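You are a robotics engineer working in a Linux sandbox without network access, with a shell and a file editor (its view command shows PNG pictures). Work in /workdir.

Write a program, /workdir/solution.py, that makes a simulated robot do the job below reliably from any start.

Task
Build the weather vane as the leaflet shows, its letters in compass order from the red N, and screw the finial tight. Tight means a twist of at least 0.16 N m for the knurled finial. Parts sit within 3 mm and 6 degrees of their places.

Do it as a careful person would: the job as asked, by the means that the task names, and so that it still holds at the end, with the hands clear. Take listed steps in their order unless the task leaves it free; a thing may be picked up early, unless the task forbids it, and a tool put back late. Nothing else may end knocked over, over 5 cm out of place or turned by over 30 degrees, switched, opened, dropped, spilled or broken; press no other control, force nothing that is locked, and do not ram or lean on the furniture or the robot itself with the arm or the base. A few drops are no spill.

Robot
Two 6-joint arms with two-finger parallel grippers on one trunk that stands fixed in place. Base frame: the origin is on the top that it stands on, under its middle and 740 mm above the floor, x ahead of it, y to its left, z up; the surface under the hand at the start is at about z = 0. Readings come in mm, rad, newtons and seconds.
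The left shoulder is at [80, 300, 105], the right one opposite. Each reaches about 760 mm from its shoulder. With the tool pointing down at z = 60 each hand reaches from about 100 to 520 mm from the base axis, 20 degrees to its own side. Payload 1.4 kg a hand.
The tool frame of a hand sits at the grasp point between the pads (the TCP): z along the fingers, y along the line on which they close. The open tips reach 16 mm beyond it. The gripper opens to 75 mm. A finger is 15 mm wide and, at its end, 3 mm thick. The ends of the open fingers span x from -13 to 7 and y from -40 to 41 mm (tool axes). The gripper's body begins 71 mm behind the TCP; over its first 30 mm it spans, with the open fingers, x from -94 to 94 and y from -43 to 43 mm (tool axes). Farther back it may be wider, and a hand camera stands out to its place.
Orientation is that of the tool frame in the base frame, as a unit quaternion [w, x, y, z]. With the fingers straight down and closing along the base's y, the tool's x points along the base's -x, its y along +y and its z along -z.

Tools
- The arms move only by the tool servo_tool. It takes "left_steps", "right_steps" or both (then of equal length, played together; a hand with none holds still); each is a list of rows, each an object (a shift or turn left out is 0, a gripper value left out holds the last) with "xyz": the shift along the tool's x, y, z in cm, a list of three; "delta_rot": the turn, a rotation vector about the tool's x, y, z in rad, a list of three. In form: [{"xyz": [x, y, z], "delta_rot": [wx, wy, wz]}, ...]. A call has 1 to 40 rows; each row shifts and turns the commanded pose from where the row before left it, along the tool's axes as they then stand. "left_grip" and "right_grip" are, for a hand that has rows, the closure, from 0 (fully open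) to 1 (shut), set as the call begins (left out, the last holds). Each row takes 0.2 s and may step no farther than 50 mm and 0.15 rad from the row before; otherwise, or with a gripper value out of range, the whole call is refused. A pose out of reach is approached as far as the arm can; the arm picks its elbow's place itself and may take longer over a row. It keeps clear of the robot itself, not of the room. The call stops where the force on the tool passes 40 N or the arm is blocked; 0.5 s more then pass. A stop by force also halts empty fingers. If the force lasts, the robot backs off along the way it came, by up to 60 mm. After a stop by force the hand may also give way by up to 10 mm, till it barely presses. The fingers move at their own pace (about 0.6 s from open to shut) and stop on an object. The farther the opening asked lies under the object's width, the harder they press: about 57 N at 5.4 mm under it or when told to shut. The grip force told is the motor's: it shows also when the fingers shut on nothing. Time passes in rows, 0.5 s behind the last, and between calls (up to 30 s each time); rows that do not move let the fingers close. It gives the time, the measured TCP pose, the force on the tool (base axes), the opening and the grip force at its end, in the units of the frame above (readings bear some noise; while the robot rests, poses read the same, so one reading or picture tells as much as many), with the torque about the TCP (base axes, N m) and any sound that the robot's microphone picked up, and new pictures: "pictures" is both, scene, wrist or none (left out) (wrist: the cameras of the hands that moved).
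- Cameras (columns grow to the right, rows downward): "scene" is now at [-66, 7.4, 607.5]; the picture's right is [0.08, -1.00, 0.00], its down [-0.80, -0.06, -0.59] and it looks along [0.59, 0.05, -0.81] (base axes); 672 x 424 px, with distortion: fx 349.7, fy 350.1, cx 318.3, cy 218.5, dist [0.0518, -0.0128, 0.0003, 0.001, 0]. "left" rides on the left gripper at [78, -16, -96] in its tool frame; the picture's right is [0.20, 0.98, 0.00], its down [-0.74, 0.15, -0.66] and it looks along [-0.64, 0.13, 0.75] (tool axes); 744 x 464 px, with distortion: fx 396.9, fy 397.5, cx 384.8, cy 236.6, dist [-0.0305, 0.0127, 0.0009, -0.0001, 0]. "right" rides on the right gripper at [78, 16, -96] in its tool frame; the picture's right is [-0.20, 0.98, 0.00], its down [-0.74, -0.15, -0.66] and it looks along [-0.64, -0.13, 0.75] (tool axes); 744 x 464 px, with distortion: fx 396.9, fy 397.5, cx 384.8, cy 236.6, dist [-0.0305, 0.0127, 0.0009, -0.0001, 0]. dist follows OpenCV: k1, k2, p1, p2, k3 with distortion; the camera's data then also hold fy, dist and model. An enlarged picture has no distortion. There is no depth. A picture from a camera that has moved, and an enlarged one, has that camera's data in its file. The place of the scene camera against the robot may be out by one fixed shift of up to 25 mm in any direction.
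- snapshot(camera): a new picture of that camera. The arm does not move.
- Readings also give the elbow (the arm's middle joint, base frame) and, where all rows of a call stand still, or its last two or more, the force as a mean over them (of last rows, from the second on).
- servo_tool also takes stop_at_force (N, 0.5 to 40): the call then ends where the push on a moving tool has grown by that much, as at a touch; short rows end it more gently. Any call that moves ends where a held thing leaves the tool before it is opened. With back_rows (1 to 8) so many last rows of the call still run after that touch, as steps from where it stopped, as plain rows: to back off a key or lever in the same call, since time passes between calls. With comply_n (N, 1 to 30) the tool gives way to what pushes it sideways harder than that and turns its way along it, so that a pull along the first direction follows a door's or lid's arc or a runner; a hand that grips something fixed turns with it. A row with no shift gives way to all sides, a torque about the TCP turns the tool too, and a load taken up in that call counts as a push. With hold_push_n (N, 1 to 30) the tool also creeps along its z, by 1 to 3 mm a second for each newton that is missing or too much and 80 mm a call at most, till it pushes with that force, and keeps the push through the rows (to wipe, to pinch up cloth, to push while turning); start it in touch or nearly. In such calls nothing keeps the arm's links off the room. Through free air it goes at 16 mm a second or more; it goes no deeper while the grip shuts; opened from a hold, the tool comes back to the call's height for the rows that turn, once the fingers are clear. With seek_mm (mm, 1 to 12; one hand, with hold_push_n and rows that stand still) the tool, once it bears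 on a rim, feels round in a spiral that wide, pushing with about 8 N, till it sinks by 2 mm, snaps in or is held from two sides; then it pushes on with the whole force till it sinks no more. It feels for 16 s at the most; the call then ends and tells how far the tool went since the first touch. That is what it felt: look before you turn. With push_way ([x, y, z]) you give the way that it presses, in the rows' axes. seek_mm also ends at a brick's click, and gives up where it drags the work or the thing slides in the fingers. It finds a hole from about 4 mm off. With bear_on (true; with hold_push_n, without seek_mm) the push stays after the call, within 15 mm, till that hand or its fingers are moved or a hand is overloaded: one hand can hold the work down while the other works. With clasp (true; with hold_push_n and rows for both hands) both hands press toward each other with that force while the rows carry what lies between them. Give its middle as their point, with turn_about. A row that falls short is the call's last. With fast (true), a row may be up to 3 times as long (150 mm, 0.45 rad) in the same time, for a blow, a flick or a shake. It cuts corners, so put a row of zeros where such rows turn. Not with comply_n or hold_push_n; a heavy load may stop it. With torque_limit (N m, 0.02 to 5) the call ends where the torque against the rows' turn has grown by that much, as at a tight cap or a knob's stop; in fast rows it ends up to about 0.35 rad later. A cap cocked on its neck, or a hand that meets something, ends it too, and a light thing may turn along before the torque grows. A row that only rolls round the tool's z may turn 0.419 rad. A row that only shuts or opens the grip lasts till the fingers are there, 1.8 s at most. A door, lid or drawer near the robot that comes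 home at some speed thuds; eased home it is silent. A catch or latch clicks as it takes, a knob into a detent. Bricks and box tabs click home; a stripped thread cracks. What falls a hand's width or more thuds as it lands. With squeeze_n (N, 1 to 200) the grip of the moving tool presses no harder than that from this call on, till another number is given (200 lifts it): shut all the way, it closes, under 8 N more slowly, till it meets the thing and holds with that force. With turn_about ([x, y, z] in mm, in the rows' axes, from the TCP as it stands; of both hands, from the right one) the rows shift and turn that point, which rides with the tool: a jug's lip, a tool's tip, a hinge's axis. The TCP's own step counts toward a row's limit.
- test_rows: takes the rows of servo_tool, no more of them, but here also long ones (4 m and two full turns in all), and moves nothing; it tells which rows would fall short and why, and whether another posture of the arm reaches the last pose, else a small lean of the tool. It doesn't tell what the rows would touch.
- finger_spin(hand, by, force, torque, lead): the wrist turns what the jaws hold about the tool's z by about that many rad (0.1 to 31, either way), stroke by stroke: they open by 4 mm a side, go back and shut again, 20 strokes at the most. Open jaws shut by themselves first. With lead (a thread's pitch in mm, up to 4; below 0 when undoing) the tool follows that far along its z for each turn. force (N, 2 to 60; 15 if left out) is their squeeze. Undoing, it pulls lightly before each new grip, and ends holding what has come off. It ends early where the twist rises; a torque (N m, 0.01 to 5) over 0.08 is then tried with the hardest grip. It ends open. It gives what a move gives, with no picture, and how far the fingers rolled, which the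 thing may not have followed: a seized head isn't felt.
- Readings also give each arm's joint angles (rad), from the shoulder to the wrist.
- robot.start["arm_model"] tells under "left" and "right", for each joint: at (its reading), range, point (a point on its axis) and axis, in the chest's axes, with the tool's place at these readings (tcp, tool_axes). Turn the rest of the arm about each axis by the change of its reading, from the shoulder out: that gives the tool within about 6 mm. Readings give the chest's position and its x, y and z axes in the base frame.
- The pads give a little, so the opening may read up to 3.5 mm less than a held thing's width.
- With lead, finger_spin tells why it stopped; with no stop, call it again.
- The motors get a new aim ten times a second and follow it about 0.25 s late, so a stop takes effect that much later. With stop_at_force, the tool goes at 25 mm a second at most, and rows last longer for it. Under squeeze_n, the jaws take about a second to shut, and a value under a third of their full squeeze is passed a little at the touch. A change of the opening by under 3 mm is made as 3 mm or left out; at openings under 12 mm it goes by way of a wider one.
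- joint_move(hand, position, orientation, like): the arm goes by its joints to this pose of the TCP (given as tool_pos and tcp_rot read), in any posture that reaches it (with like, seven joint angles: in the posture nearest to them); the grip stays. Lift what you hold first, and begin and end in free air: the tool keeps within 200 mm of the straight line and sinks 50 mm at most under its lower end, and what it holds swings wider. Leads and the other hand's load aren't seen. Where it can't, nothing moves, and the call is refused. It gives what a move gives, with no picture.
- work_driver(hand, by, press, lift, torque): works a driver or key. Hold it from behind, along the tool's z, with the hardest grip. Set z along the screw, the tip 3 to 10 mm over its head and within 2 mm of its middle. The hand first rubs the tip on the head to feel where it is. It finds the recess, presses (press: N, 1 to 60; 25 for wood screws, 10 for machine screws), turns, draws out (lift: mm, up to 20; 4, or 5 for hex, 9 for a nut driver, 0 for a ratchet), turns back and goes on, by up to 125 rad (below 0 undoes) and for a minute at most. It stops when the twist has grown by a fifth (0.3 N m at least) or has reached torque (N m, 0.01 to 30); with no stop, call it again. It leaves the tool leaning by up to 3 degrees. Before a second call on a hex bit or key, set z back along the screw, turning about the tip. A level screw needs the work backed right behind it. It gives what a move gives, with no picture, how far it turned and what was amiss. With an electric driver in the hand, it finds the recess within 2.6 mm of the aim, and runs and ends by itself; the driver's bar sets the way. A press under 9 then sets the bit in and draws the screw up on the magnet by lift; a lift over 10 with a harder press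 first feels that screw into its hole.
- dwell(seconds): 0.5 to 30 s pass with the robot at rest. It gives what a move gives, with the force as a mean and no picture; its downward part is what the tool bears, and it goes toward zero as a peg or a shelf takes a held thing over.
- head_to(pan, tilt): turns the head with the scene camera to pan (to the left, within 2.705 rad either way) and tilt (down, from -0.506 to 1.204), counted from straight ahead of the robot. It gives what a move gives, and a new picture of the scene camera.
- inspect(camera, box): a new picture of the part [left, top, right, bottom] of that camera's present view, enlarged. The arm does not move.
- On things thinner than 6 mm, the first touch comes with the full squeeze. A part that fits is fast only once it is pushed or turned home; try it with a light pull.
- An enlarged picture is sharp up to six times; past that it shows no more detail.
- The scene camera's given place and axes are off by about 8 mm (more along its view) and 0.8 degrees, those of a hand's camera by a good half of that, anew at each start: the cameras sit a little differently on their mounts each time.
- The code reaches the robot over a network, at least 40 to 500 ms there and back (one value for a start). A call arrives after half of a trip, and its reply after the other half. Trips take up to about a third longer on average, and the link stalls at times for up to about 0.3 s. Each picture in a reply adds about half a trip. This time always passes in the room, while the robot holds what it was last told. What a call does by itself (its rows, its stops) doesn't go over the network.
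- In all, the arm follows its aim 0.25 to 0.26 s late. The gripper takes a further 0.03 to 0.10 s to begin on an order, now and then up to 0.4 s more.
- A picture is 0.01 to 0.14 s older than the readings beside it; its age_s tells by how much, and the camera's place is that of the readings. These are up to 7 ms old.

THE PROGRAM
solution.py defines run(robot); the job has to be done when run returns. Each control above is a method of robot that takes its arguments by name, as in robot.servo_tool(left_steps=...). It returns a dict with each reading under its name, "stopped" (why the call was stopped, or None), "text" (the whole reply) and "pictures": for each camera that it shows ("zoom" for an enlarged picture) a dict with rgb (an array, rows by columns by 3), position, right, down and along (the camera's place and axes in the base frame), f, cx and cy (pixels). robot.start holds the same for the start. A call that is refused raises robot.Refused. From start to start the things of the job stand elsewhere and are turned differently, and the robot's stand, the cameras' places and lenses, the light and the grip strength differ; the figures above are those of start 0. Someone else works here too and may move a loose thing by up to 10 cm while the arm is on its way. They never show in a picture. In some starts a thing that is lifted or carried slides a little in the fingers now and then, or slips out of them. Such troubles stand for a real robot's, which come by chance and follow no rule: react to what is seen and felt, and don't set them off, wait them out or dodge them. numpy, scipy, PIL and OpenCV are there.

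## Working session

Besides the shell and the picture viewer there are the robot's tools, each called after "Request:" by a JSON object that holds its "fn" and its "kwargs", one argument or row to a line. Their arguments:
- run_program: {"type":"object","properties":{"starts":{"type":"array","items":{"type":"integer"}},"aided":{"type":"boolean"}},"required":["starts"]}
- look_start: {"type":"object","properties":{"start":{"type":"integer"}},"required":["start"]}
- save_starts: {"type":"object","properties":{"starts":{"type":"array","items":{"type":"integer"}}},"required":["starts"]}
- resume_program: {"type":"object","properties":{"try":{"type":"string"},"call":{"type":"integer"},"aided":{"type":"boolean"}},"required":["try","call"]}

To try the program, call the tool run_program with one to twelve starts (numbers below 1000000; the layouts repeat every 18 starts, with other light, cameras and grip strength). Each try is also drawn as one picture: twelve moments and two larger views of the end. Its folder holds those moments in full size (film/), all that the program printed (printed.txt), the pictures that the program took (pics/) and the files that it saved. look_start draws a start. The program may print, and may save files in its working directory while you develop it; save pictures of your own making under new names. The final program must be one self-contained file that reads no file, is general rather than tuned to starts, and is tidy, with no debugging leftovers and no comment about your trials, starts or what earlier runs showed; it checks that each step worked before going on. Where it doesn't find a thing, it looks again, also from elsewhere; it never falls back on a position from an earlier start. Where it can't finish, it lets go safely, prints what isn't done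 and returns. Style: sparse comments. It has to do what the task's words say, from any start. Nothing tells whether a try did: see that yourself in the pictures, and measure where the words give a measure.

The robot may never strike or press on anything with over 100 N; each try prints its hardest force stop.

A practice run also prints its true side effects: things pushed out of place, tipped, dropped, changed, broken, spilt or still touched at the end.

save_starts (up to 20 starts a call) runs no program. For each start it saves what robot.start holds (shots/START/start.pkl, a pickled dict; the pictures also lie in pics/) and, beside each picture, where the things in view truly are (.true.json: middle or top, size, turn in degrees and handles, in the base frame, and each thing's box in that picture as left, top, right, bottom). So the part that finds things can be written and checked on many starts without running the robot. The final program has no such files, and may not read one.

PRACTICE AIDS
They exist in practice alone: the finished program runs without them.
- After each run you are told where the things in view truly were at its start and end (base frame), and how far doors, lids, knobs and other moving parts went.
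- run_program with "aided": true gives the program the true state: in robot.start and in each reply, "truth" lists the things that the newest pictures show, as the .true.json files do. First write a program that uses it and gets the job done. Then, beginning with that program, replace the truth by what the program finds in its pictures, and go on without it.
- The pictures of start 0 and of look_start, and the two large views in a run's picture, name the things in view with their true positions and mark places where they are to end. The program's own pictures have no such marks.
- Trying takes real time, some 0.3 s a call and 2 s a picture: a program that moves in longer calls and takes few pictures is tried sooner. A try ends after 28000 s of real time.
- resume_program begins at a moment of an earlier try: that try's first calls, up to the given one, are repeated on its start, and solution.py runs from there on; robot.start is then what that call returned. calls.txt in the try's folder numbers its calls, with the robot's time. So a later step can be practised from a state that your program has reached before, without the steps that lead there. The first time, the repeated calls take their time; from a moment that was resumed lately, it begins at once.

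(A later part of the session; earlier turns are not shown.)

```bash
            arm.follow([vec(SIDE[hand], -0.3, 1.5, 1.3, 0, 0), PARK[hand]], 220, learn=0.7)
        self.rig.turn_head(0.0, 0.9)
        self.bench.survey()

    def deliver(self, arm, host, kinds, wish=None):
        """Takes a held part to the vane if it is due and can get there, and else to the table."""
        bench, part = self.bench, arm.held
        options = [(arm, inv(part.T)[None], vec(arm.width), vec(0), np.eye(4)[None])]
        if wish and wish.site.way == 'lay':
            plan = plan_transfer(bench, part, options, [wish.site])
        else:
            plan = plan_transfer(bench, part, options, self.sites(part.kind, host)) if part.kind in kinds else Plan()
        if plan.cost > (wish.cost if wish else 0) + FAIR:
            plan = cheaper([plan, plan_put_down(bench, part, options, lambda: 8 + min(40, self.onward_cost(part, host) * (part.kind in kinds)), self.round)])
        if plan.cost == np.inf:
            raise Trouble(f'there is no place for the {part.kind.name}')
        note('DELIVER', plan.site.way, plan.cost, plan.height)  #dbg
        if plan.site.way == 'lay':
            self.lay(plan)
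        else:
            self.place(plan, [arm] + self.post_watcher(plan))

    def advance(self):
        """Makes the next move; gives False when there is none left."""
        bench = self.bench
        host, kinds = self.due()
        for arm in self.arms.values():
            if arm.held:
                self.deliver(arm, host, kinds)
                return True
        if not kinds:
            return self.finish()
        self.look_around(kinds)
        parts = [t for t in bench.on(None) if t.kind in kinds]
        if not parts:
            raise Trouble(f'the {kinds[0].name} is not found')
        for part in parts:
            if not part.checked:
                self.examine(part)
                return True
        plan = self.choose(parts, host)
        if plan.cost == np.inf:
            parts[0].checked = False
            raise Trouble(f'no hand gets at the {parts[0].kind.name}')
        note('PLAN', plan.part.kind.name, plan.arm.hand, plan.site.way, plan.cost, plan.width, plan.height, plan.turn / DEG)  #dbg
        if plan.turn:
            sweep = self.choose_sweep(host, plan.turn)
            if sweep.cost == np.inf:
                raise Trouble(f'no hand can turn the {host.kind.name}')
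            self.sweep(host, sweep)
        elif not plan.part.checked:
            self.examine(plan.part)
        else:
            if plan.site.way != 'lay':
                self.post_watcher(plan)
            self.pick(plan)
            self.deliver(plan.arm, host, kinds, plan)
        return True

    def finish(self):
        return False

    def recover(self):
        """Gets the hands clear and looks at everything anew."""
        for arm in self.arms.values():
            if arm.held and arm.opening < arm.width - 4.2:
                self.bench.things.remove(arm.held)
                arm.held = None
                arm.grip(arm.width + 2 * PLAY)
            if self.bench.obstacles(arm).of_arm(arm.hand, arm.q[None], arm.opening, arm.load())[0] < 12:
                if arm.held:
                    arm.follow(arm.line(shifted(arm.frame.T, 25 * EZ)), 50)
                else:
                    self.back_off(arm)
        for arm in self.arms.values():
            self.park(arm)
        self.bench.review()

    def build(self):
        troubles = 0
        for self.round in range(self.round, 90):
            try:
                checkpoint(self)  #dbg
                if not self.advance():
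                    break
            except Trouble as trouble:
                note('TROUBLE', trouble)  #dbg
                troubles += 1
                if troubles > 3:
                    break
                self.recover()
'''
open('src/l_build.py','w').write(s)
s=open('dev/hooks.py').read()
s=s.replace("things=[(t.kind.name,t.T,frames.index(t.parent) if t.parent else None,t.quality) for t in b.things],","things=[(t.kind.name,t.T,frames.index(t.parent) if t.parent else None,{k:getattr(t,k) for k in ('quality','checked','disturbed','proud')}) for t in b.things],round=w.round,")
s=s.replace("t.quality=q","t.__dict__.update(q)").replace("held=b.things.index(a.held) if a.held else None)","held=b.things.index(a.held) if a.held else None,width=a.width)")
s=s.replace("a.update()\n    return","a.width=s['width']; a.update()\n    w.round=st['round']; L=pickle.load(open(os.path.dirname(path)+'/survey.pkl','rb')); pickle.dump(L,open('survey.pkl','wb')); q=L[1]\n    b.sight=Sight(View(cv2.imdecode(q[0],1),q[1],q[2],rig.scene),b.wall)\n    return")
s=s.replace("    if _LOG[0] is None","    if a[0]=='move' and not MOVES: return\n    if _LOG[0] is None").replace("SHOW=True","SHOW=True; MOVES=False")
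open('dev/hooks.py','w').write(s)
open('dev/r2.py','w').write('''import traceback
def run(robot):
    rig=Rig(Counted(robot)); w=Builder(rig,Bench(rig))
    try: w.begin(); w.build()
    except Exception: note('CRASH',traceback.format_exc())
    note('END',[t.kind.name[:4] for t in w.bench.things if isinstance(t.parent,Thing)],rig.reply['time_s'])
''')
EOF
python3 /tmp/ed.py && python3 dev/d4.py 4 | cut -c1-300 && ./build.sh dev/r2.py && python3 -m pyflakes solution.py 2>&1 | head -20; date
```

```text
4 18 15s cam4 
python3.13: No module named pyflakes
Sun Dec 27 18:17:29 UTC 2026
```

```bash
cd /workdir && ls && wc -l src/*.py dev/*.py && cat build.sh && cat dev/hooks.py dev/r2.py
```

```text
bak
build.sh
dev
pics
runs
shots
solution.py
src
start0
survey
sv
   160 src/a_kin.py
   114 src/b_solid.py
   161 src/c_parts.py
   155 src/d_hand.py
   253 src/e_fit.py
   214 src/f_rig.py
   333 src/g_find.py
   139 src/h_bench.py
   243 src/i_plan.py
   180 src/j_look.py
   235 src/k_work.py
   164 src/l_build.py
    12 dev/an4.py
     9 dev/an5.py
    17 dev/d1.py
    23 dev/d10.py
    17 dev/d11.py
    15 dev/d12.py
    26 dev/d2.py
    23 dev/d3.py
    31 dev/d4.py
    31 dev/d5.py
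    11 dev/d6.py
    17 dev/d7.py
     7 dev/d8.py
    10 dev/d9.py
    20 dev/e1.py
    12 dev/e2.py
    25 dev/e3.py
    18 dev/e4.py
    27 dev/e5.py
    12 dev/e6.py
    24 dev/e7.py
    12 dev/g1.py
    24 dev/g2.py
    24 dev/g3.py
    28 dev/g4.py
    40 dev/g5.py
    70 dev/geo.py
    56 dev/hooks.py
     9 dev/mont.py
    18 dev/ov1.py
    38 dev/p1.py
    21 dev/p2.py
     9 dev/p3.py
     8 dev/r1.py
     6 dev/r2.py
    13 dev/s1.py
     7 dev/s2.py
     6 dev/s3.py
     8 dev/s4.py
     9 dev/s5.py
     8 dev/sh.py
     3 dev/sub.py
     9 dev/t2.py
    13 dev/t_kin.py
    62 dev/vis.py
    49 dev/xlib.py
  3288 total
#!/bin/bash
cd /workdir
if [ "$1" = final ]; then cat src/*.py | grep -v '#dbg$' > solution.py; else cat src/*.py dev/hooks.py "$@" > solution.py; fi

import pickle, time, os
_T0=time.time(); _N=[0]; _LOG=[None]; _RIG=[None]; _CALLS=[0]
def _fmt(x):
    if isinstance(x,np.ndarray): return '['+' '.join(_fmt(v) for v in x)+']'
    if isinstance(x,(float,np.floating)): return f'{x:.2f}'.rstrip('0').rstrip('.') if abs(x)<10 else f'{x:.1f}'.rstrip('0').rstrip('.')
    if isinstance(x,(list,tuple)): return '('+' '.join(_fmt(v) for v in x)+')'
    return str(x)
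def note(*a):
    if a[0]=='move' and not MOVES: return
    if _LOG[0] is None: _LOG[0]=open('log.txt','w')
    print(f'{time.time()-_T0:.0f}s c{_CALLS[0]} i{_N[0]}',*map(_fmt,a),file=_LOG[0],flush=True)
SHOW=True; MOVES=False
def show(tag,views,bodies):
    if SHOW:
        ims=[]
        for view in views:
            im=(255*(view.rgb[:,:,::-1]/255.)**0.75).astype(np.uint8)
            for b in bodies:
                o=Outline(view,b,bodies,220); o.match(0.6)
                if not len(o.P): continue
                r=o.misses()[0]; good=(o.found>0)&(abs(r)<0.3+0.9*o.mm)
                for u,g in zip(o.u,good): cv2.circle(im,tuple(np.int32(u*8)),9,(0,200,0) if g else (255,0,255),-1,cv2.LINE_AA,3)
            ims.append(im if len(views)==1 else cv2.resize(im,(640,400),interpolation=cv2.INTER_AREA))
        cv2.imwrite(f'i{_N[0]:03d}_{tag}.jpg',np.hstack(ims),[1,80])
    _N[0]+=1
class Counted:
    def __init__(s,robot): s.r=robot; s.start=robot.start; s.Refused=robot.Refused
    def __getattr__(s,n):
        def f(**k):
            _CALLS[0]+=1
            return getattr(s.r,n)(**k)
        return f
ALLKINDS={k.name:k for k in [LONG_SLEEVE,BRASS_SLEEVE,HUB4,HUB3,CUP,FISH,FINIAL,FOOT,LETTER_RACK,CUP_RACK,LEAFLET]+LETTERS}
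def checkpoint(w,extra=None):
    rig,b=w.rig,w.bench; frames=b.things+[a.frame for a in rig.arms.values()]
    st=dict(calls=_CALLS[0],wall=b.wall,head=rig.head.T,scene=rig.scene.T,lenses={n:{k:v for k,v in l.items() if k in('rgb','f','cx','cy','dist')} for n,l in rig.lenses.items()},extra=extra,
        things=[(t.kind.name,t.T,frames.index(t.parent) if t.parent else None,{k:getattr(t,k) for k in ('quality','checked','disturbed','proud')}) for t in b.things],round=w.round,
        arms={h:dict(errors=a.errors,lag=a.lag,way=a.way,order=a.order,mount=a.mount.T,held=b.things.index(a.held) if a.held else None,width=a.width) for h,a in rig.arms.items()})
    for l in st['lenses'].values(): l['rgb']=l['rgb'].shape
    pickle.dump(st,open(f'ck{_CALLS[0]}.pkl','wb')); note('CHECKPOINT',_CALLS[0])
def restore(robot,path):
    st=pickle.load(open(path,'rb')); _CALLS[0]=st['calls']
    fake=dict(position=[0,0,0],right=EX,down=EY,along=EZ)
    robot.start=dict(robot.start); robot.start['pictures']={n:dict(fake,**dict(l,rgb=np.zeros(l['rgb'],np.uint8))) for n,l in st['lenses'].items()}
    rig=Rig(robot); b=Bench(rig); w=(Builder if 'Builder' in globals() else Worker)(rig,b); b.wall=st['wall']; rig.head.T=st['head']; rig.scene.T=st['scene']
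    b.things=[Thing(ALLKINDS[n],T) for n,T,_,_ in st['things']]; frames=b.things+[a.frame for a in rig.arms.values()]; b.foot=b.things[0]
    for t,(_,_,p,q) in zip(b.things,st['things']): t.parent=None if p is None else frames[p]; t.__dict__.update(q)
    for h,a in rig.arms.items():
        s=st['arms'][h]; a.errors,a.lag,a.way,a.order,a.mount.T=s['errors'],s['lag'],s['way'],s['order'],s['mount']
        a.held=None if s['held'] is None else b.things[s['held']]; a.width=s['width']; a.update()
    w.round=st['round']; L=pickle.load(open(os.path.dirname(path)+'/survey.pkl','rb')); pickle.dump(L,open('survey.pkl','wb')); q=L[1]
    b.sight=Sight(View(cv2.imdecode(q[0],1),q[1],q[2],rig.scene),b.wall)
    return w,st['extra']
def keep_survey(whole,view):
    if not os.path.exists('survey.pkl'): pickle.dump([(cv2.imencode('.png',v.rgb)[1],v.f,v.centre,v.frame.parent.T) for v in (whole,view)],open('survey.pkl','wb'))
import traceback
def run(robot):
    rig=Rig(Counted(robot)); w=Builder(rig,Bench(rig))
    try: w.begin(); w.build()
    except Exception: note('CRASH',traceback.format_exc())
    note('END',[t.kind.name[:4] for t in w.bench.things if isinstance(t.parent,Thing)],rig.reply['time_s'])
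```

```bash
cd /workdir && cat src/a_kin.py src/b_solid.py src/c_parts.py src/d_hand.py
```

```text
"""Builds the weather vane: sleeves, hubs, letters, cups and fish go onto the mast, then the finial is screwed tight."""
import math
import numpy as np
import cv2
from scipy import ndimage
from scipy.spatial import ConvexHull, cKDTree
from scipy.spatial.transform import Rotation as Rot

EX, EY, EZ = np.eye(3)
PI, DEG = math.pi, math.pi / 180
SIDE = {'left': 1.0, 'right': -1.0}
OTHER = {'left': 'right', 'right': 'left'}


# ---------------------------------------------------------------- geometry (poses are 4x4, singly or in stacks)

def vec(*a):
    return np.array(a, float)


def norm(v):
    return float(np.linalg.norm(v))


def unit(v):
    v = np.asarray(v, float)
    return v / (np.linalg.norm(v, axis=-1, keepdims=True) + 1e-12)


def wrap(a, period=2 * PI):
    return (a + period / 2) % period - period / 2


def rot(v):
    return cv2.Rodrigues(np.asarray(v, float).reshape(3, 1))[0]


def rotvec(R):
    return Rot.from_matrix(R).as_rotvec()


def spin(axis, a):
    R, i, j = np.zeros(np.shape(a) + (3, 3)), (axis + 1) % 3, (axis + 2) % 3
    R[..., axis, axis] = 1
    R[..., i, i] = R[..., j, j] = np.cos(a)
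    R[..., j, i] = np.sin(a)
    R[..., i, j] = -R[..., j, i]
    return R


def rx(a):
    return spin(0, a)


def ry(a):
    return spin(1, a)


def rz(a):
    return spin(2, a)


def pose(p=(0, 0, 0), R=np.eye(3)):
    T = np.zeros(np.broadcast_shapes(np.shape(p)[:-1], np.shape(R)[:-2]) + (4, 4))
    T[..., :3, :3], T[..., :3, 3], T[..., 3, 3] = R, p, 1
    return T


def inv(T):
    R = np.swapaxes(T[..., :3, :3], -1, -2)
    return pose(-(R @ T[..., :3, 3:])[..., 0], R)


def apply(T, P):
    if T.ndim == 2:
        return np.asarray(P, float) @ T[:3, :3].T + T[:3, 3]
    return np.asarray(P, float) @ np.swapaxes(T[:, :3, :3], 1, 2) + T[:, None, :3, 3]


def shifted(T, d):
    return pose(T[..., :3, 3] + d, T[..., :3, :3])


def turning(R, about):
    return pose(about - R @ about, R)


def tool_rot(azimuth, lean=0.0, roll=0.0):
    """Fingers down, swung out by lean toward azimuth, then rolled about their own axis."""
    return rz(azimuth) @ ry(PI - lean) @ rz(roll)


def heading(v):
    return np.arctan2(v[..., 1], v[..., 0])


def between(A, B, n):
    """n + 1 poses on the straight way from A to B."""
    t = np.linspace(0, 1, n + 1)[:, None]
    R = A[:3, :3] @ Rot.from_rotvec(t * rotvec(A[:3, :3].T @ B[:3, :3])).as_matrix()
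    return pose(A[:3, 3] + t * (B[:3, 3] - A[:3, 3]), R)


def apart(A, B):
    return norm(A[:3, 3] - B[:3, 3]), norm(rotvec(A[:3, :3].T @ B[:3, :3]))


def grid(*axes):
    return [a.ravel() for a in np.meshgrid(*axes, indexing='ij')]


# ---------------------------------------------------------------- arm kinematics

BASE = {hand: vec(60, 300 * s, 0) for hand, s in SIDE.items()}
SHOULDER_R, SHOULDER_Z = 20.0, 104.9
UPPER, FORE, FORE_BEND, WRIST = 264.05, 252.25, 0.2400, 73.9
TCP_IN_WRIST = vec(44.0, 0.0, 166.35)
Q_LOW = vec(-2.583, -1.536, FORE_BEND + 0.2, -1.536, -1.536, -2.059)
Q_HIGH = vec(2.583, 2.059, 3.054, 1.536, 1.536, 2.059)


def arm_points(hand, q):
    """Shoulder, elbow, wrist pitch joint, the wrist's pose before its yaw and roll, and the tool's pose."""
    q0, q1, q2, q3, q4, q5 = np.moveaxis(q, -1, 0)
    A = rz(q0)
    s = BASE[hand] + A @ vec(SHOULDER_R, 0, SHOULDER_Z)
    e = s + (A @ ry(q1))[..., 2] * UPPER
    w = e + (A @ ry(q1 + q2 - FORE_BEND))[..., 2] * FORE
    H = A @ ry(q1 + q2 + q3)
    c = w + H[..., 2] * WRIST
    R = H @ rx(q4) @ rz(q5)
    return s, e, w, pose(c, H), pose(c + R @ TCP_IN_WRIST, R)


def fk(hand, q):
    return arm_points(hand, q)[4]


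def ik(hand, T):
    """Joint angles; a pose out of reach gets an elbow angle beyond its range."""
    R = T[..., :3, :3]
    c = T[..., :3, 3] - R @ TCP_IN_WRIST - BASE[hand]
    q0 = heading(c)
    M = rz(-q0) @ R
    pitch = wrap(np.arctan2(M[..., 0, 2], M[..., 2, 2]) - 2.6) + 2.6
    r = np.hypot(c[..., 0], c[..., 1]) - SHOULDER_R - WRIST * np.sin(pitch)
    z = c[..., 2] - SHOULDER_Z - WRIST * np.cos(pitch)
    b = np.arccos(np.clip((r * r + z * z - UPPER ** 2 - FORE ** 2) / (2 * UPPER * FORE), -1, 1))
    q1 = np.arctan2(r, z) - np.arctan2(FORE * np.sin(b), UPPER + FORE * np.cos(b))
    q2 = b + FORE_BEND
    q4 = -np.arcsin(np.clip(M[..., 1, 2], -1, 1))
    return np.stack([q0, q1, q2, pitch - q1 - q2, q4, np.arctan2(M[..., 1, 0], M[..., 1, 1])], -1)


def joint_margin(q):
    """Angle to the nearest joint limit; near the wrist's lock and the base's axis it counts for less."""
    margin = np.minimum(q - Q_LOW, Q_HIGH - q).min(-1)
    pitch = q[..., 1:4].sum(-1)
    out = SHOULDER_R + UPPER * np.sin(q[..., 1]) + FORE * np.sin(q[..., 1] + q[..., 2] - FORE_BEND) + WRIST * np.sin(pitch)
    return np.minimum(np.minimum(margin, 1.3 - abs(q[..., 4])), (out - 40) / 300)


# ---------------------------------------------------------------- solids

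class Piece:
    """A convex piece: its planes, and its edges with the normals on either side."""

    def __init__(self, points):
        points = np.asarray(points, float)
        hull = ConvexHull(points)
        self.points = points[hull.vertices]
        self.planes = hull.equations[np.unique(np.round(hull.equations, 4), axis=0, return_index=True)[1]]
        self.centre = (self.points.min(0) + self.points.max(0)) / 2
        self.radius = float(np.linalg.norm(self.points - self.centre, axis=1).max())
        f, k = np.nonzero(hull.neighbors > np.arange(len(hull.simplices))[:, None])
        na, nb = hull.equations[f, :3], hull.equations[hull.neighbors[f, k], :3]
        bent = (na * nb).sum(1) < 0.99995
        a, b = points[hull.simplices[f, (k + 1) % 3]], points[hull.simplices[f, (k + 2) % 3]]
        self.edges = a[bent], b[bent], na[bent], nb[bent]

    def depth(self, P):
        return (P @ self.planes[:, :3].T + self.planes[:, 3]).max(1)


def box(centre, size, R=np.eye(3)):
    corners = np.array([(x, y, z) for x in (-1, 1) for y in (-1, 1) for z in (-1, 1)]) * size / 2
    return Piece(corners @ R.T + centre)


def ring(r, z, n):
    a = np.arange(n) * 2 * PI / n
    r = r * (1 + 0.25 * (PI / n) ** 2)
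    return np.c_[r * np.cos(a), r * np.sin(a), np.full(n, float(z))]


def lathe(profile, n=32, T=np.eye(4)):
    return Piece(apply(T, np.vstack([ring(r, z, n) for r, z in profile])))


def rod(x0, x1, z, r):
    return lathe([(r, x0), (r, x1)], 20, pose((0, 0, z), ry(PI / 2)))


def plate(outline, thick):
    return Piece([(x, y, z) for x, z in outline for y in (-thick / 2, thick / 2)])


def stroke(a, b, width, thick):
    a, b = vec(*a), vec(*b)
    t = unit(b - a)
    n = vec(-t[1], t[0]) * width / 2
    return plate([a - n, a + n, b + n, b - n], thick)


class Solid:
    """Convex pieces, plus outlines (points, normal) drawn on their faces, such as the mouths of holes."""

    def __init__(self, pieces, marks=(), step=1.2):
        self.pieces = pieces
        self.points = np.vstack([p.points for p in pieces])
        self.centre = (self.points.min(0) + self.points.max(0)) / 2
        self.radius = float(np.linalg.norm(self.points - self.centre, axis=1).max())
        sets = [p.edges + (np.full(len(p.edges[0]), i),) for i, p in enumerate(pieces)]
        for loop, n in marks:
            loop = np.asarray(loop, float)
            owner = int(np.argmin([abs(p.depth(loop).max()) for p in pieces]))
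            n = np.tile(n, (len(loop), 1))
            sets.append((loop, np.roll(loop, 1, 0), n, n, np.full(len(loop), owner)))
        a, b, na, nb, owner = (np.concatenate(x) for x in zip(*sets))
        length = np.linalg.norm(b - a, axis=1)
        count = np.maximum(1, np.round(length / step)).astype(int)
        e = np.repeat(np.arange(len(a)), count)
        s = (np.arange(len(e)) - np.repeat(np.cumsum(count) - count, count) + 0.5) / count[e]
        P = a[e] + (b - a)[e] * s[:, None]
        keep = np.ones(len(P), bool)
        for i, p in enumerate(pieces):
            keep &= (owner[e] == i) | (p.depth(P) > 0.05)
        e = e[keep]
        self.P, self.tangent = P[keep], ((b - a) / length[:, None])[e]
        self.na, self.nb, self.owner, self.length = na[e], nb[e], owner[e], (length / count)[e]
        bend = (self.na * self.nb).sum(1)
        self.sharp = (bend < 0.75) | (bend > 0.99999)
        self.exact = np.ones(len(e), bool)
        self.da, self.db = (self.na * self.P).sum(1), (self.nb * self.P).sum(1)

    def edges_from(self, eye):
        """Indices of the edge points that face an eye, and which of them lie on the outline."""
        fa, fb = self.na @ eye > self.da, self.nb @ eye > self.db
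        rim = fa != fb
        i = np.nonzero((rim | (self.sharp & fa)) & self.exact)[0]
        return i, rim[i]

    def hides(self, eye, P, owner=None, grow=-0.05):
        hidden = np.zeros(len(P), bool)
        D = eye - P
        dd = (D * D).sum(1)

        def near(c, r):
            t = np.clip(((c - P) * D).sum(1) / dd, 0, 1)
            return ((P + D * t[:, None] - c) ** 2).sum(1) < (r + max(grow, 0)) ** 2

        if not near(self.centre, self.radius).any():
            return hidden
        for k, p in enumerate(self.pieces):
            test = near(p.centre, p.radius) & ~hidden
            if owner is not None:
                test &= owner != k
            i = np.nonzero(test)[0]
            if len(i):
                out = P[i] @ p.planes[:, :3].T + p.planes[:, 3] - grow
                rate = D[i] @ p.planes[:, :3].T + 1e-9
                t = -out / rate
                hidden[i] = np.where(rate < 0, t, 0).max(1) < np.where(rate > 0, t, 1).min(1)
        return hidden


# ---------------------------------------------------------------- the parts (mm; origin on the bore or peg, at the seat)

MAST_TOP, COLLAR, BORE = 252.0, 30.0, 4.4
HUB_HEIGHT, SOCKET_R, PEG = 22.0, 21.3, 18.0
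RACK_SEATS = [vec(-20, y, 32) for y in (-96, -32, 32, 96)]


def drum(r, z0, z1, bevel=0.6, n=40):
    return lathe([(r - bevel, z0), (r, z0 + bevel), (r, z1 - bevel), (r - bevel, z1)], n)


def square(centre, width):
    return np.array([(-1, -1, 0), (1, -1, 0), (1, 1, 0), (-1, 1, 0)]) * width / 2 + centre


def beads(a, b, r):
    """Balls (x, y, z, radius) along a line: the shape that is kept clear of."""
    n = int(norm(vec(*b) - a) / max(r, 4.0)) + 2
    return np.c_[np.linspace(a, b, n), np.full(n, float(r))]


def bore_marks(height):
    return [(ring(BORE, height, 24), EZ), (ring(BORE, 0, 24), -EZ)]


def pegged(width):
    peg = Piece([(x * w, y * w, z) for x in (-1, 1) for y in (-1, 1) for w, z in ((4, 0), (4, 2 - PEG), (2.5, -PEG))])
    return [box((0, 0, 7), vec(width, width, 14)), peg], [beads((0, 0, 6.5), (0, 0, 7.5), 7.5), beads((0, 0, -4), (0, 0, -14), 4.6)]


class Kind:
    def __init__(self, name, colour, pieces, balls, marks=(), step=1.2):
        self.name, self.colour = name, colour
        self.solid = Solid(pieces, marks, step)
        self.balls = np.vstack(balls).astype(float)


def make_sleeve(name, colour, height):
    return Kind(name, colour, [drum(9, 0, height)], [beads((0, 0, 8), (0, 0, height - 8), 9.5)], bore_marks(height))


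def make_hub(name, colour, ways):
    turns = [rz(k * 2 * PI / ways) for k in range(ways)]
    pieces = [drum(14.5, 0, HUB_HEIGHT)] + [box(R @ vec(SOCKET_R, 0, 11), vec(14.6, 14.6, HUB_HEIGHT), R) for R in turns]
    marks = bore_marks(HUB_HEIGHT) + [(square(vec(SOCKET_R, 0, HUB_HEIGHT), 8.7) @ R.T, EZ) for R in turns]
    balls = [beads(R @ vec(r, 0, 7), R @ vec(r, 0, 15), 8.3) for R in turns for r in (7, SOCKET_R)]
    return Kind(name, colour, pieces, balls, marks)


def make_letter(name, colour, *lines):
    pieces, balls = pegged(12.6)
    pieces.append(rod(6.3, 85, 7, 3))
    balls.append(beads((10, 0, 7), (82, 0, 7), 3))
    for line in lines:
        for a, b in zip(line, line[1:]):
            pieces.append(stroke(a, b, 5, 4))
            balls.append(beads((a[0], 0, a[1]), (b[0], 0, b[1]), 2.8))
    return Kind(name, colour, pieces, balls)


def make_cup():
    pieces, balls = pegged(12.3)
    bowl = pose((56.8, 3, 7), rx(PI / 2))
    pieces += [rod(6.1, 36.3, 7, 3), lathe([(21 * math.cos(a), 21 * math.sin(a)) for a in np.linspace(0, 1.5, 9)], 32, bowl)]
    balls += [beads((9, 0, 7), (36, 0, 7), 3), [(56.8, -6, 7, 12)],
              np.c_[apply(bowl, ring(16.5, 4, 14)), np.full(14, 5)], np.c_[apply(bowl, ring(11, 11, 8)), np.full(8, 5.5)]]
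    return Kind('wind cup', 'steel', pieces, balls, [(apply(bowl, ring(19.9, 0, 40)), EY)])


def make_fish():
    def both(points):
        return [(x, 13 + s * z) for x, z in points for s in (1, -1)]

    pieces = [drum(10, 0, 26), rod(-24, 77, 13, 3), plate(both([(77, 12), (106, 0.1)]), 5),
              plate(both([(-23.5, 3), (-31, 11), (-53, 18), (-79.5, 14), (-104, 2.7)]), 1.8),
              plate(both([(-104, 2.7), (-124, 17)]), 1.8)]
    balls = [beads((0, 0, 8), (0, 0, 18), 10.5), beads((-120, 0, 13), (-13, 0, 13), 3), beads((13, 0, 13), (103, 0, 13), 3)]
    for s in (1, -1):
        for line in ([(-32, 8), (-53, 15), (-79, 11), (-97, 3)], [(-111, 4), (-122, 14)], [(79, 9), (95, 2)]):
            balls += [beads((a[0], 0, 13 + s * a[1]), (b[0], 0, 13 + s * b[1]), 3) for a, b in zip(line, line[1:])]
    return Kind('fish pointer', 'copper', pieces, balls, bore_marks(26), 1.6)


def make_finial():
    pieces = [drum(8, 0, 5, 0.5, 32), lathe([(13.4, 5.4), (14, 6), (14, 15.8), (13.4, 16.4), (5, 19)], 40),
              lathe([(5, 19), (3.2, 22.3)], 20), lathe([(3.2, 22.3), (6.1, 25), (6.7, 27), (6, 29), (2.8, 34.2)], 20),
              lathe([(2.8, 34.2), (0.9, 42)], 12)]
    balls = [np.c_[ring(8.5, 11, 10), np.full(10, 6)], [(0, 0, 7, 8), (0, 0, 27, 7), (0, 0, 34, 3), (0, 0, 39, 3)]]
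    return Kind('finial', 'brass', pieces, balls, [(ring(4.3, 0, 24), -EZ)], 1.0)


def make_foot():
    pieces = [lathe([(68, 3), (68, 10.8), (66.8, 12), (17, 21.6)], 96), lathe([(17, 21.6), (17, COLLAR)], 40),
              lathe([(4, COLLAR), (4, 241), (3.8, 241.5), (3.8, 250.8), (2.9, MAST_TOP)], 24)]
    balls = [np.c_[ring(r, z, n), np.full(n, 9)] for r, z, n in ((61, 6, 36), (45, 8, 24), (30, 11, 16), (10, 22, 6))]
    return Kind('foot', 'green', pieces, balls + [beads((0, 0, COLLAR), (0, 0, MAST_TOP - 3), 4.2)], step=2.0)


def make_rack(name, sockets, posts):
    pieces = [box((0, 0, 6), vec(100, 250, 12))] + [box((x, y, 22), vec(14.6, 14.6, 20)) for x, y, _ in RACK_SEATS[:sockets]]
    balls = [beads((x, -119, 5.5), (x, 119, 5.5), 7.5) for x in np.linspace(-44, 44, 11)]
    balls += [beads((x, y, 17), (x, y, 25), 8.3) for x, y, _ in RACK_SEATS[:sockets]]
    for x, y in posts:
        pieces += [lathe(profile, 20, pose((x, y, 0))) for profile in ([(10, 12), (10, 22)], [(3.7, 22), (3.7, 44)])]
        balls += [[(x, y, 15, 11)], beads((x, y, 26), (x, y, 41), 4)]
    return Kind(name, 'wood', pieces, balls, step=2.5)


def make_leaflet():
    lean = pose(R=ry(30 * DEG))
    balls = [beads(apply(lean, (6, -205, z)), apply(lean, (6, 205, z)), 10) for z in np.arange(6, 297, 14)]
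    border = apply(lean, [(0, -202, 10), (0, 202, 10), (0, 202, 262), (0, -202, 262)])
    return Kind('leaflet', 'paper', [box(apply(lean, (1, 0, 149.5)), vec(2, 419, 297), lean[:3, :3])], balls, [(border, -lean[:3, 0])], 4)


def make_base_plate():
    rim = [ring(9.3, z, 16) + (25.2 * s, 90 * t, 0) for s in (1, -1) for t in (1, -1) for z in (0.8, 1)]
    return Solid([Piece(np.vstack(rim))], [(ring(2.7, 1, 12) + (19.5, y, 0), EZ) for y in (-89.7, -49.7, 49.7, 89.7)])


S_HALF = [(10.5, 11), (4.4, 15.5), (-3.7, 15.5), (-10, 12), (-11, 6.5), (-7.5, 2)]
LONG_SLEEVE, BRASS_SLEEVE = make_sleeve('long sleeve', 'dark', 50), make_sleeve('brass sleeve', 'brass', 40)
HUB4, HUB3 = make_hub('four-way hub', 'dark', 4), make_hub('three-way hub', 'steel', 3)
CUP, FISH, FINIAL, FOOT = make_cup(), make_fish(), make_finial(), make_foot()
LETTER_RACK, CUP_RACK = make_rack('letter rack', 4, []), make_rack('cup rack', 3, [(20, 96)])
STACK = LONG_SLEEVE, HUB4, LONG_SLEEVE, HUB3, BRASS_SLEEVE, FISH, FINIAL
SEATS, WAYS = COLLAR + np.cumsum([0, 50, HUB_HEIGHT, 50, HUB_HEIGHT, 40, 26]), {HUB4: 4, HUB3: 3}
ROUND = LONG_SLEEVE, BRASS_SLEEVE, FINIAL
LEAFLET, BASE_PLATE = make_leaflet(), make_base_plate()
# clockwise as seen from above
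LETTERS = [make_letter('north letter', 'red', [(57.7, 44.6), (57.7, 11.8), (82.3, 44.6), (82.3, 11.8)]),
           make_letter('east letter', 'brass', [(67.7 + 11.8 * math.cos(a), 28 + 16 * math.sin(a)) for a in np.arange(13) * PI / 6],
                       [(53.4, 10.8), (82, 45.2)]),
           make_letter('south letter', 'brass', [(69 + x, 28.3 + z) for x, z in S_HALF + [(-x, -z) for x, z in S_HALF[::-1]]]),
           make_letter('west letter', 'brass', [(55.2, 44.6), (68.7, 12.2), (82.2, 44.6)])]


def tipped(*ups):
    """Attitudes that bring these directions of a part to the top."""
    return [Rot.align_vectors([EZ], [unit(up)])[0].as_matrix() for up in ups]


def any_way_up(n):
    z, a = (np.arange(n) + 0.5) * 2 / n - 1, np.arange(n) * 2.39996
    return tipped(*np.c_[np.sqrt(1 - z * z) * np.cos(a), np.sqrt(1 - z * z) * np.sin(a), z])


# how each kind comes to rest on the table, how it may lean on other things, and the turn after which it looks the same
for kinds, rests, leans, period in (
        ([LONG_SLEEVE, BRASS_SLEEVE], tipped(EZ, EX), tipped((1, 0, 0.4)), PI),
        ([HUB4], tipped(EZ), any_way_up(60)[26:], PI / 2),
        ([HUB3], tipped(EZ), any_way_up(60)[26:], 2 * PI / 3),
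        ([CUP], tipped((0.2, 1, 0)), any_way_up(90), 2 * PI),
        ([FISH], tipped((0.04, 0, 1), (0.07, 1, 0), (0.07, -1, 0)), tipped(*[(x, math.cos(a), math.sin(a)) for x in (-0.17, 0, 0.17) for a in np.arange(12) * PI / 6]), 2 * PI),
        ([FINIAL], tipped(EX, EZ), tipped((1, 0, -0.5), (1, 0, 0.5), (1, 0, 1)), 2 * PI),
        (LETTERS, tipped(EY, -EY), any_way_up(60), 2 * PI),
        ([LETTER_RACK, CUP_RACK, FOOT, LEAFLET], tipped(EZ), [], 2 * PI)):
    for kind in kinds:
        kind.rests, kind.leans, kind.period = rests, leans, period


# ---------------------------------------------------------------- the robot's own shape, and clearance

def make_finger(side):
    """From sections (z, x of the sloping edge, y of the inner face, y of the back), tip first."""
    def slab(*sections):
        return Piece([(x, side * y, z) for z, back, inner, outer in sections for x in (back, 6.7) for y in (inner, outer)])

    tip, knee, waist = (16, -5.4, 0, 2.9), (-9.6, -27.3, 0.6, 7.4), (-37, -51, 2.7, 18.6)
    heel = Piece([(x, side * y, z) for x, z in ((-51, -37), (-93, -51), (-93, -62), (-51, -62)) for y in (3, 19 if z > -40 else 27)])
    solid = Solid([slab(tip, knee), slab(knee, waist), slab(waist, (-52, -51, 3, 27), (-62, -51, 3, 27)), heel])
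    solid.sharp[:], solid.exact = False, solid.P[:, 2] > -30
    return solid


def make_body(side):
    lens = pose((78, -16 * side, -96), np.c_[unit((0.2 * side, 0.98, 0)), unit((-0.74, 0.15 * side, -0.66)), unit((-0.64, 0.13 * side, 0.75))])
    return Solid([box((-46, 0, -75.5), vec(104, 100, 27)), lathe([(30, -166), (30, -89)], 12, pose((-44, 0, 0))),
                  box((-82, 0, -100), vec(24, 34, 26)), box(apply(lens, (0, 0, -12)), vec(25, 25, 25), lens[:3, :3]),
                  Piece([(x, y + d, z + e) for x, y, z in ((-18, 0, -120), (80, -17 * side, -108)) for d in (-7, 7) for e in (-7, 7)])],
                 step=50)


class Field:
    """Distance from a solid, sampled on a grid."""

    def __init__(self, solid, cell, pad):
        self.low, self.cell = solid.points.min(0) - pad, cell
        self.shape = ((solid.points.max(0) + pad - self.low) / cell).astype(int)
        inside = np.zeros(self.shape, bool)
        for p in solid.pieces:
            a, b = (((x - self.low) / cell).astype(int) for x in (p.points.min(0), p.points.max(0) + 2 * cell))
            cells = np.stack(grid(*map(np.arange, a, b)), 1)
            inside[tuple(cells[p.depth(cells * cell + self.low) < 0.3 * cell].T)] = True
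        self.values = ((ndimage.distance_transform_edt(~inside) - ndimage.distance_transform_edt(inside)) * cell).astype(np.float32)

    def at(self, x, y, z):
        i = [np.clip((v - low) / self.cell + 0.5, 0, n - 1).astype(int) for v, low, n in zip((x, y, z), self.low, self.shape)]
        return self.values[tuple(i)]


FINGERS = {s: make_finger(s) for s in (1, -1)}
BODIES = {hand: make_body(s) for hand, s in SIDE.items()}
FINGER_FIELD, BODY_FIELD = Field(FINGERS[1], 1.0, 45), Field(BODIES['left'], 2.0, 50)
POLE = beads((0, 0, 0), (-50, 0, 620), 50)
FAR = 35.0


def hand_gaps(P, opening, side=1.0):
    """Distances of points, given in tool axes, from the fingers and from the hand's body."""
    x, y, z = P[..., 0], P[..., 1], P[..., 2]
    return FINGER_FIELD.at(x, abs(y) - opening / 2, z), BODY_FIELD.at(x, y * side, z)


def arm_balls(hand, Q):
    """Centres and radii of balls that cover the links (the first eleven) and the hand."""
    s, e, w, H, T = arm_points(hand, Q)
    t = np.linspace(0, 1, 5)[1:, None]
    wrist = apply(H, [(0, 0, 0), (-55, 0, 0), (0, 0, -40)])
    palm = apply(T, [(-44, 0, -125), (-20, 0, -65), (-70, 0, -70), (-5, 0, -15), (85, -17 * SIDE[hand], -104), (35, 0, -112)])
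    centres = np.concatenate([s[:, None] + (e - s)[:, None] * t, e[:, None] + (w - e)[:, None] * t, wrist, palm], 1)
    return centres, vec(52, 52, 52, 60, 58, 52, 48, 48, 40, 52, 42, 45, 66, 62, 45, 24, 30)


class Obstacles:
    """Small balls on the table, big balls for the rest of the robot, and the wall."""

    def __init__(self, small, big, wall):
        self.small, self.big, self.wall = small, big, wall
        self.tree = cKDTree(small[:, :3])

    def nearest(self, P):
        d, i = self.tree.query(P, 3, distance_upper_bound=100)
        return (d - np.append(self.small[:, 3], 0)[i]).min(-1)

    def of_load(self, balls, poses):
        """Gap between a part at each pose and the other things."""
        return np.minimum(FAR, (self.nearest(apply(poses, balls[:, :3])) - balls[:, 3]).min(1))

    def of_arm(self, hand, Q, opening, load=None):
        """Gap around the arm at each posture; load holds the balls of a carried part, in tool axes."""
        if len(Q) > 150:
            openings = np.broadcast_to(opening, len(Q))
            return np.concatenate([self.of_arm(hand, Q[k:k + 150], openings[k:k + 150], load) for k in range(0, len(Q), 150)])
        if not len(Q):
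            return np.zeros(0)
        T, opening = fk(hand, Q), np.broadcast_to(opening, len(Q))[:, None]
        centres, radii = arm_balls(hand, Q)
        links, palm = centres[:, :11], centres[:, 11:]
        column = np.c_[BASE[hand] + np.outer([20, 90], EZ), [60, 60]]
        gaps = [self.nearest(links) - radii[:11] - 5, links[..., 2] - radii[:11], self.wall - centres[..., 0] - radii,
                ball_gaps(centres, radii, self.big), ball_gaps(palm, radii[11:], column) + 15,
                np.linalg.norm(palm[:, :, None] - centres[:, None, :3], axis=3).min(2) - radii[11:] - 35,
                apply(T, BODIES[hand].points)[..., 2] - 3]
        for s, finger in FINGERS.items():
            gaps.append(apply(T, finger.points)[..., 2] + s * opening / 2 * T[:, 2, 1:2] + 1 + np.minimum(finger.points[:, 2], 0) / 25)
        middle = apply(T, [(0, 0, -75)])[:, 0]
        near = self.small[((self.small[:, :3] > middle.min(0) - 160) & (self.small[:, :3] < middle.max(0) + 160)).all(1)]
        if len(near):
            fingers, body = hand_gaps(apply(inv(T), near[:, :3]), opening, SIDE[hand])
            gaps.append(np.minimum(fingers, body - 2.5) - near[:, 3])
        if load is not None:
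            P = apply(T, load[:, :3])
            gaps += [self.nearest(P) - load[:, 3], P[..., 2] - load[:, 3], self.wall - P[..., 0],
                     ball_gaps(P, load[:, 3], np.vstack([self.big, column]))]
        return np.minimum(FAR, np.min([g.min(1) for g in gaps], 0))


def ball_gaps(centres, radii, balls):
    return (np.linalg.norm(centres[:, :, None] - balls[:, :3], axis=3) - balls[:, 3]).min(2) - radii


JOINT_LEVER = vec(500, 500, 400, 260, 220, 130)


def joint_line(a, b, step=14.0):
    return np.linspace(a, b, int(norm((b - a) * JOINT_LEVER) / step) + 2)


def find_path(hand, start, goal, obstacles, opening, load=None):
    """Postures from start to goal, straight or by one or two waypoints, that keep well clear; None if there are none."""
    def gaps(Q):
        return obstacles.of_arm(hand, Q, opening, load)

    ends = np.array([start, goal])
    end_gaps, end_places = gaps(ends), fk(hand, ends)[:, :3, 3]

    def free(a, b, margin):
        Q = joint_line(a, b)
        away = np.linalg.norm(fk(hand, Q)[:, None, :3, 3] - end_places, axis=2)
        need = np.minimum(margin, (end_gaps - 3 + 0.1 * away).min(1))
        return all((gaps(Q[k::4]) >= need[k::4]).all() for k in (2, 0, 1, 3))

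    rng = np.random.default_rng(0)
    for margin in (24, 14):
        if free(start, goal, margin):
            return [start, goal]
        t = rng.uniform(0, 1, (500, 1))
        via = start + t * (goal - start) + rng.normal(0, 1, (500, 6)) * rng.uniform(0.05, 0.6, (500, 1))
        via -= rng.uniform(0, 0.6, (500, 1)) * vec(0, 1, 0.3, -0.6, 0, 0)
        via = via[joint_margin(via) > 0.05]
        via = via[gaps(via) >= margin]
        via = via[np.argsort(sum(np.linalg.norm((via - q) * JOINT_LEVER, axis=1) for q in ends))]
        outward, inward = [], []
        for q in np.vstack([via[:40], via[40::4]]):
            first, last = free(start, q, margin), free(q, goal, margin)
            if first and last:
                return [start, q, goal]
            for a, b in ([(q, b) for b in inward[:5]] if first else [(a, q) for a in outward[:5]] if last else []):
                if free(a, b, margin):
                    return [start, a, b, goal]
            outward += [q] * first
            inward += [q] * last
    return None
```

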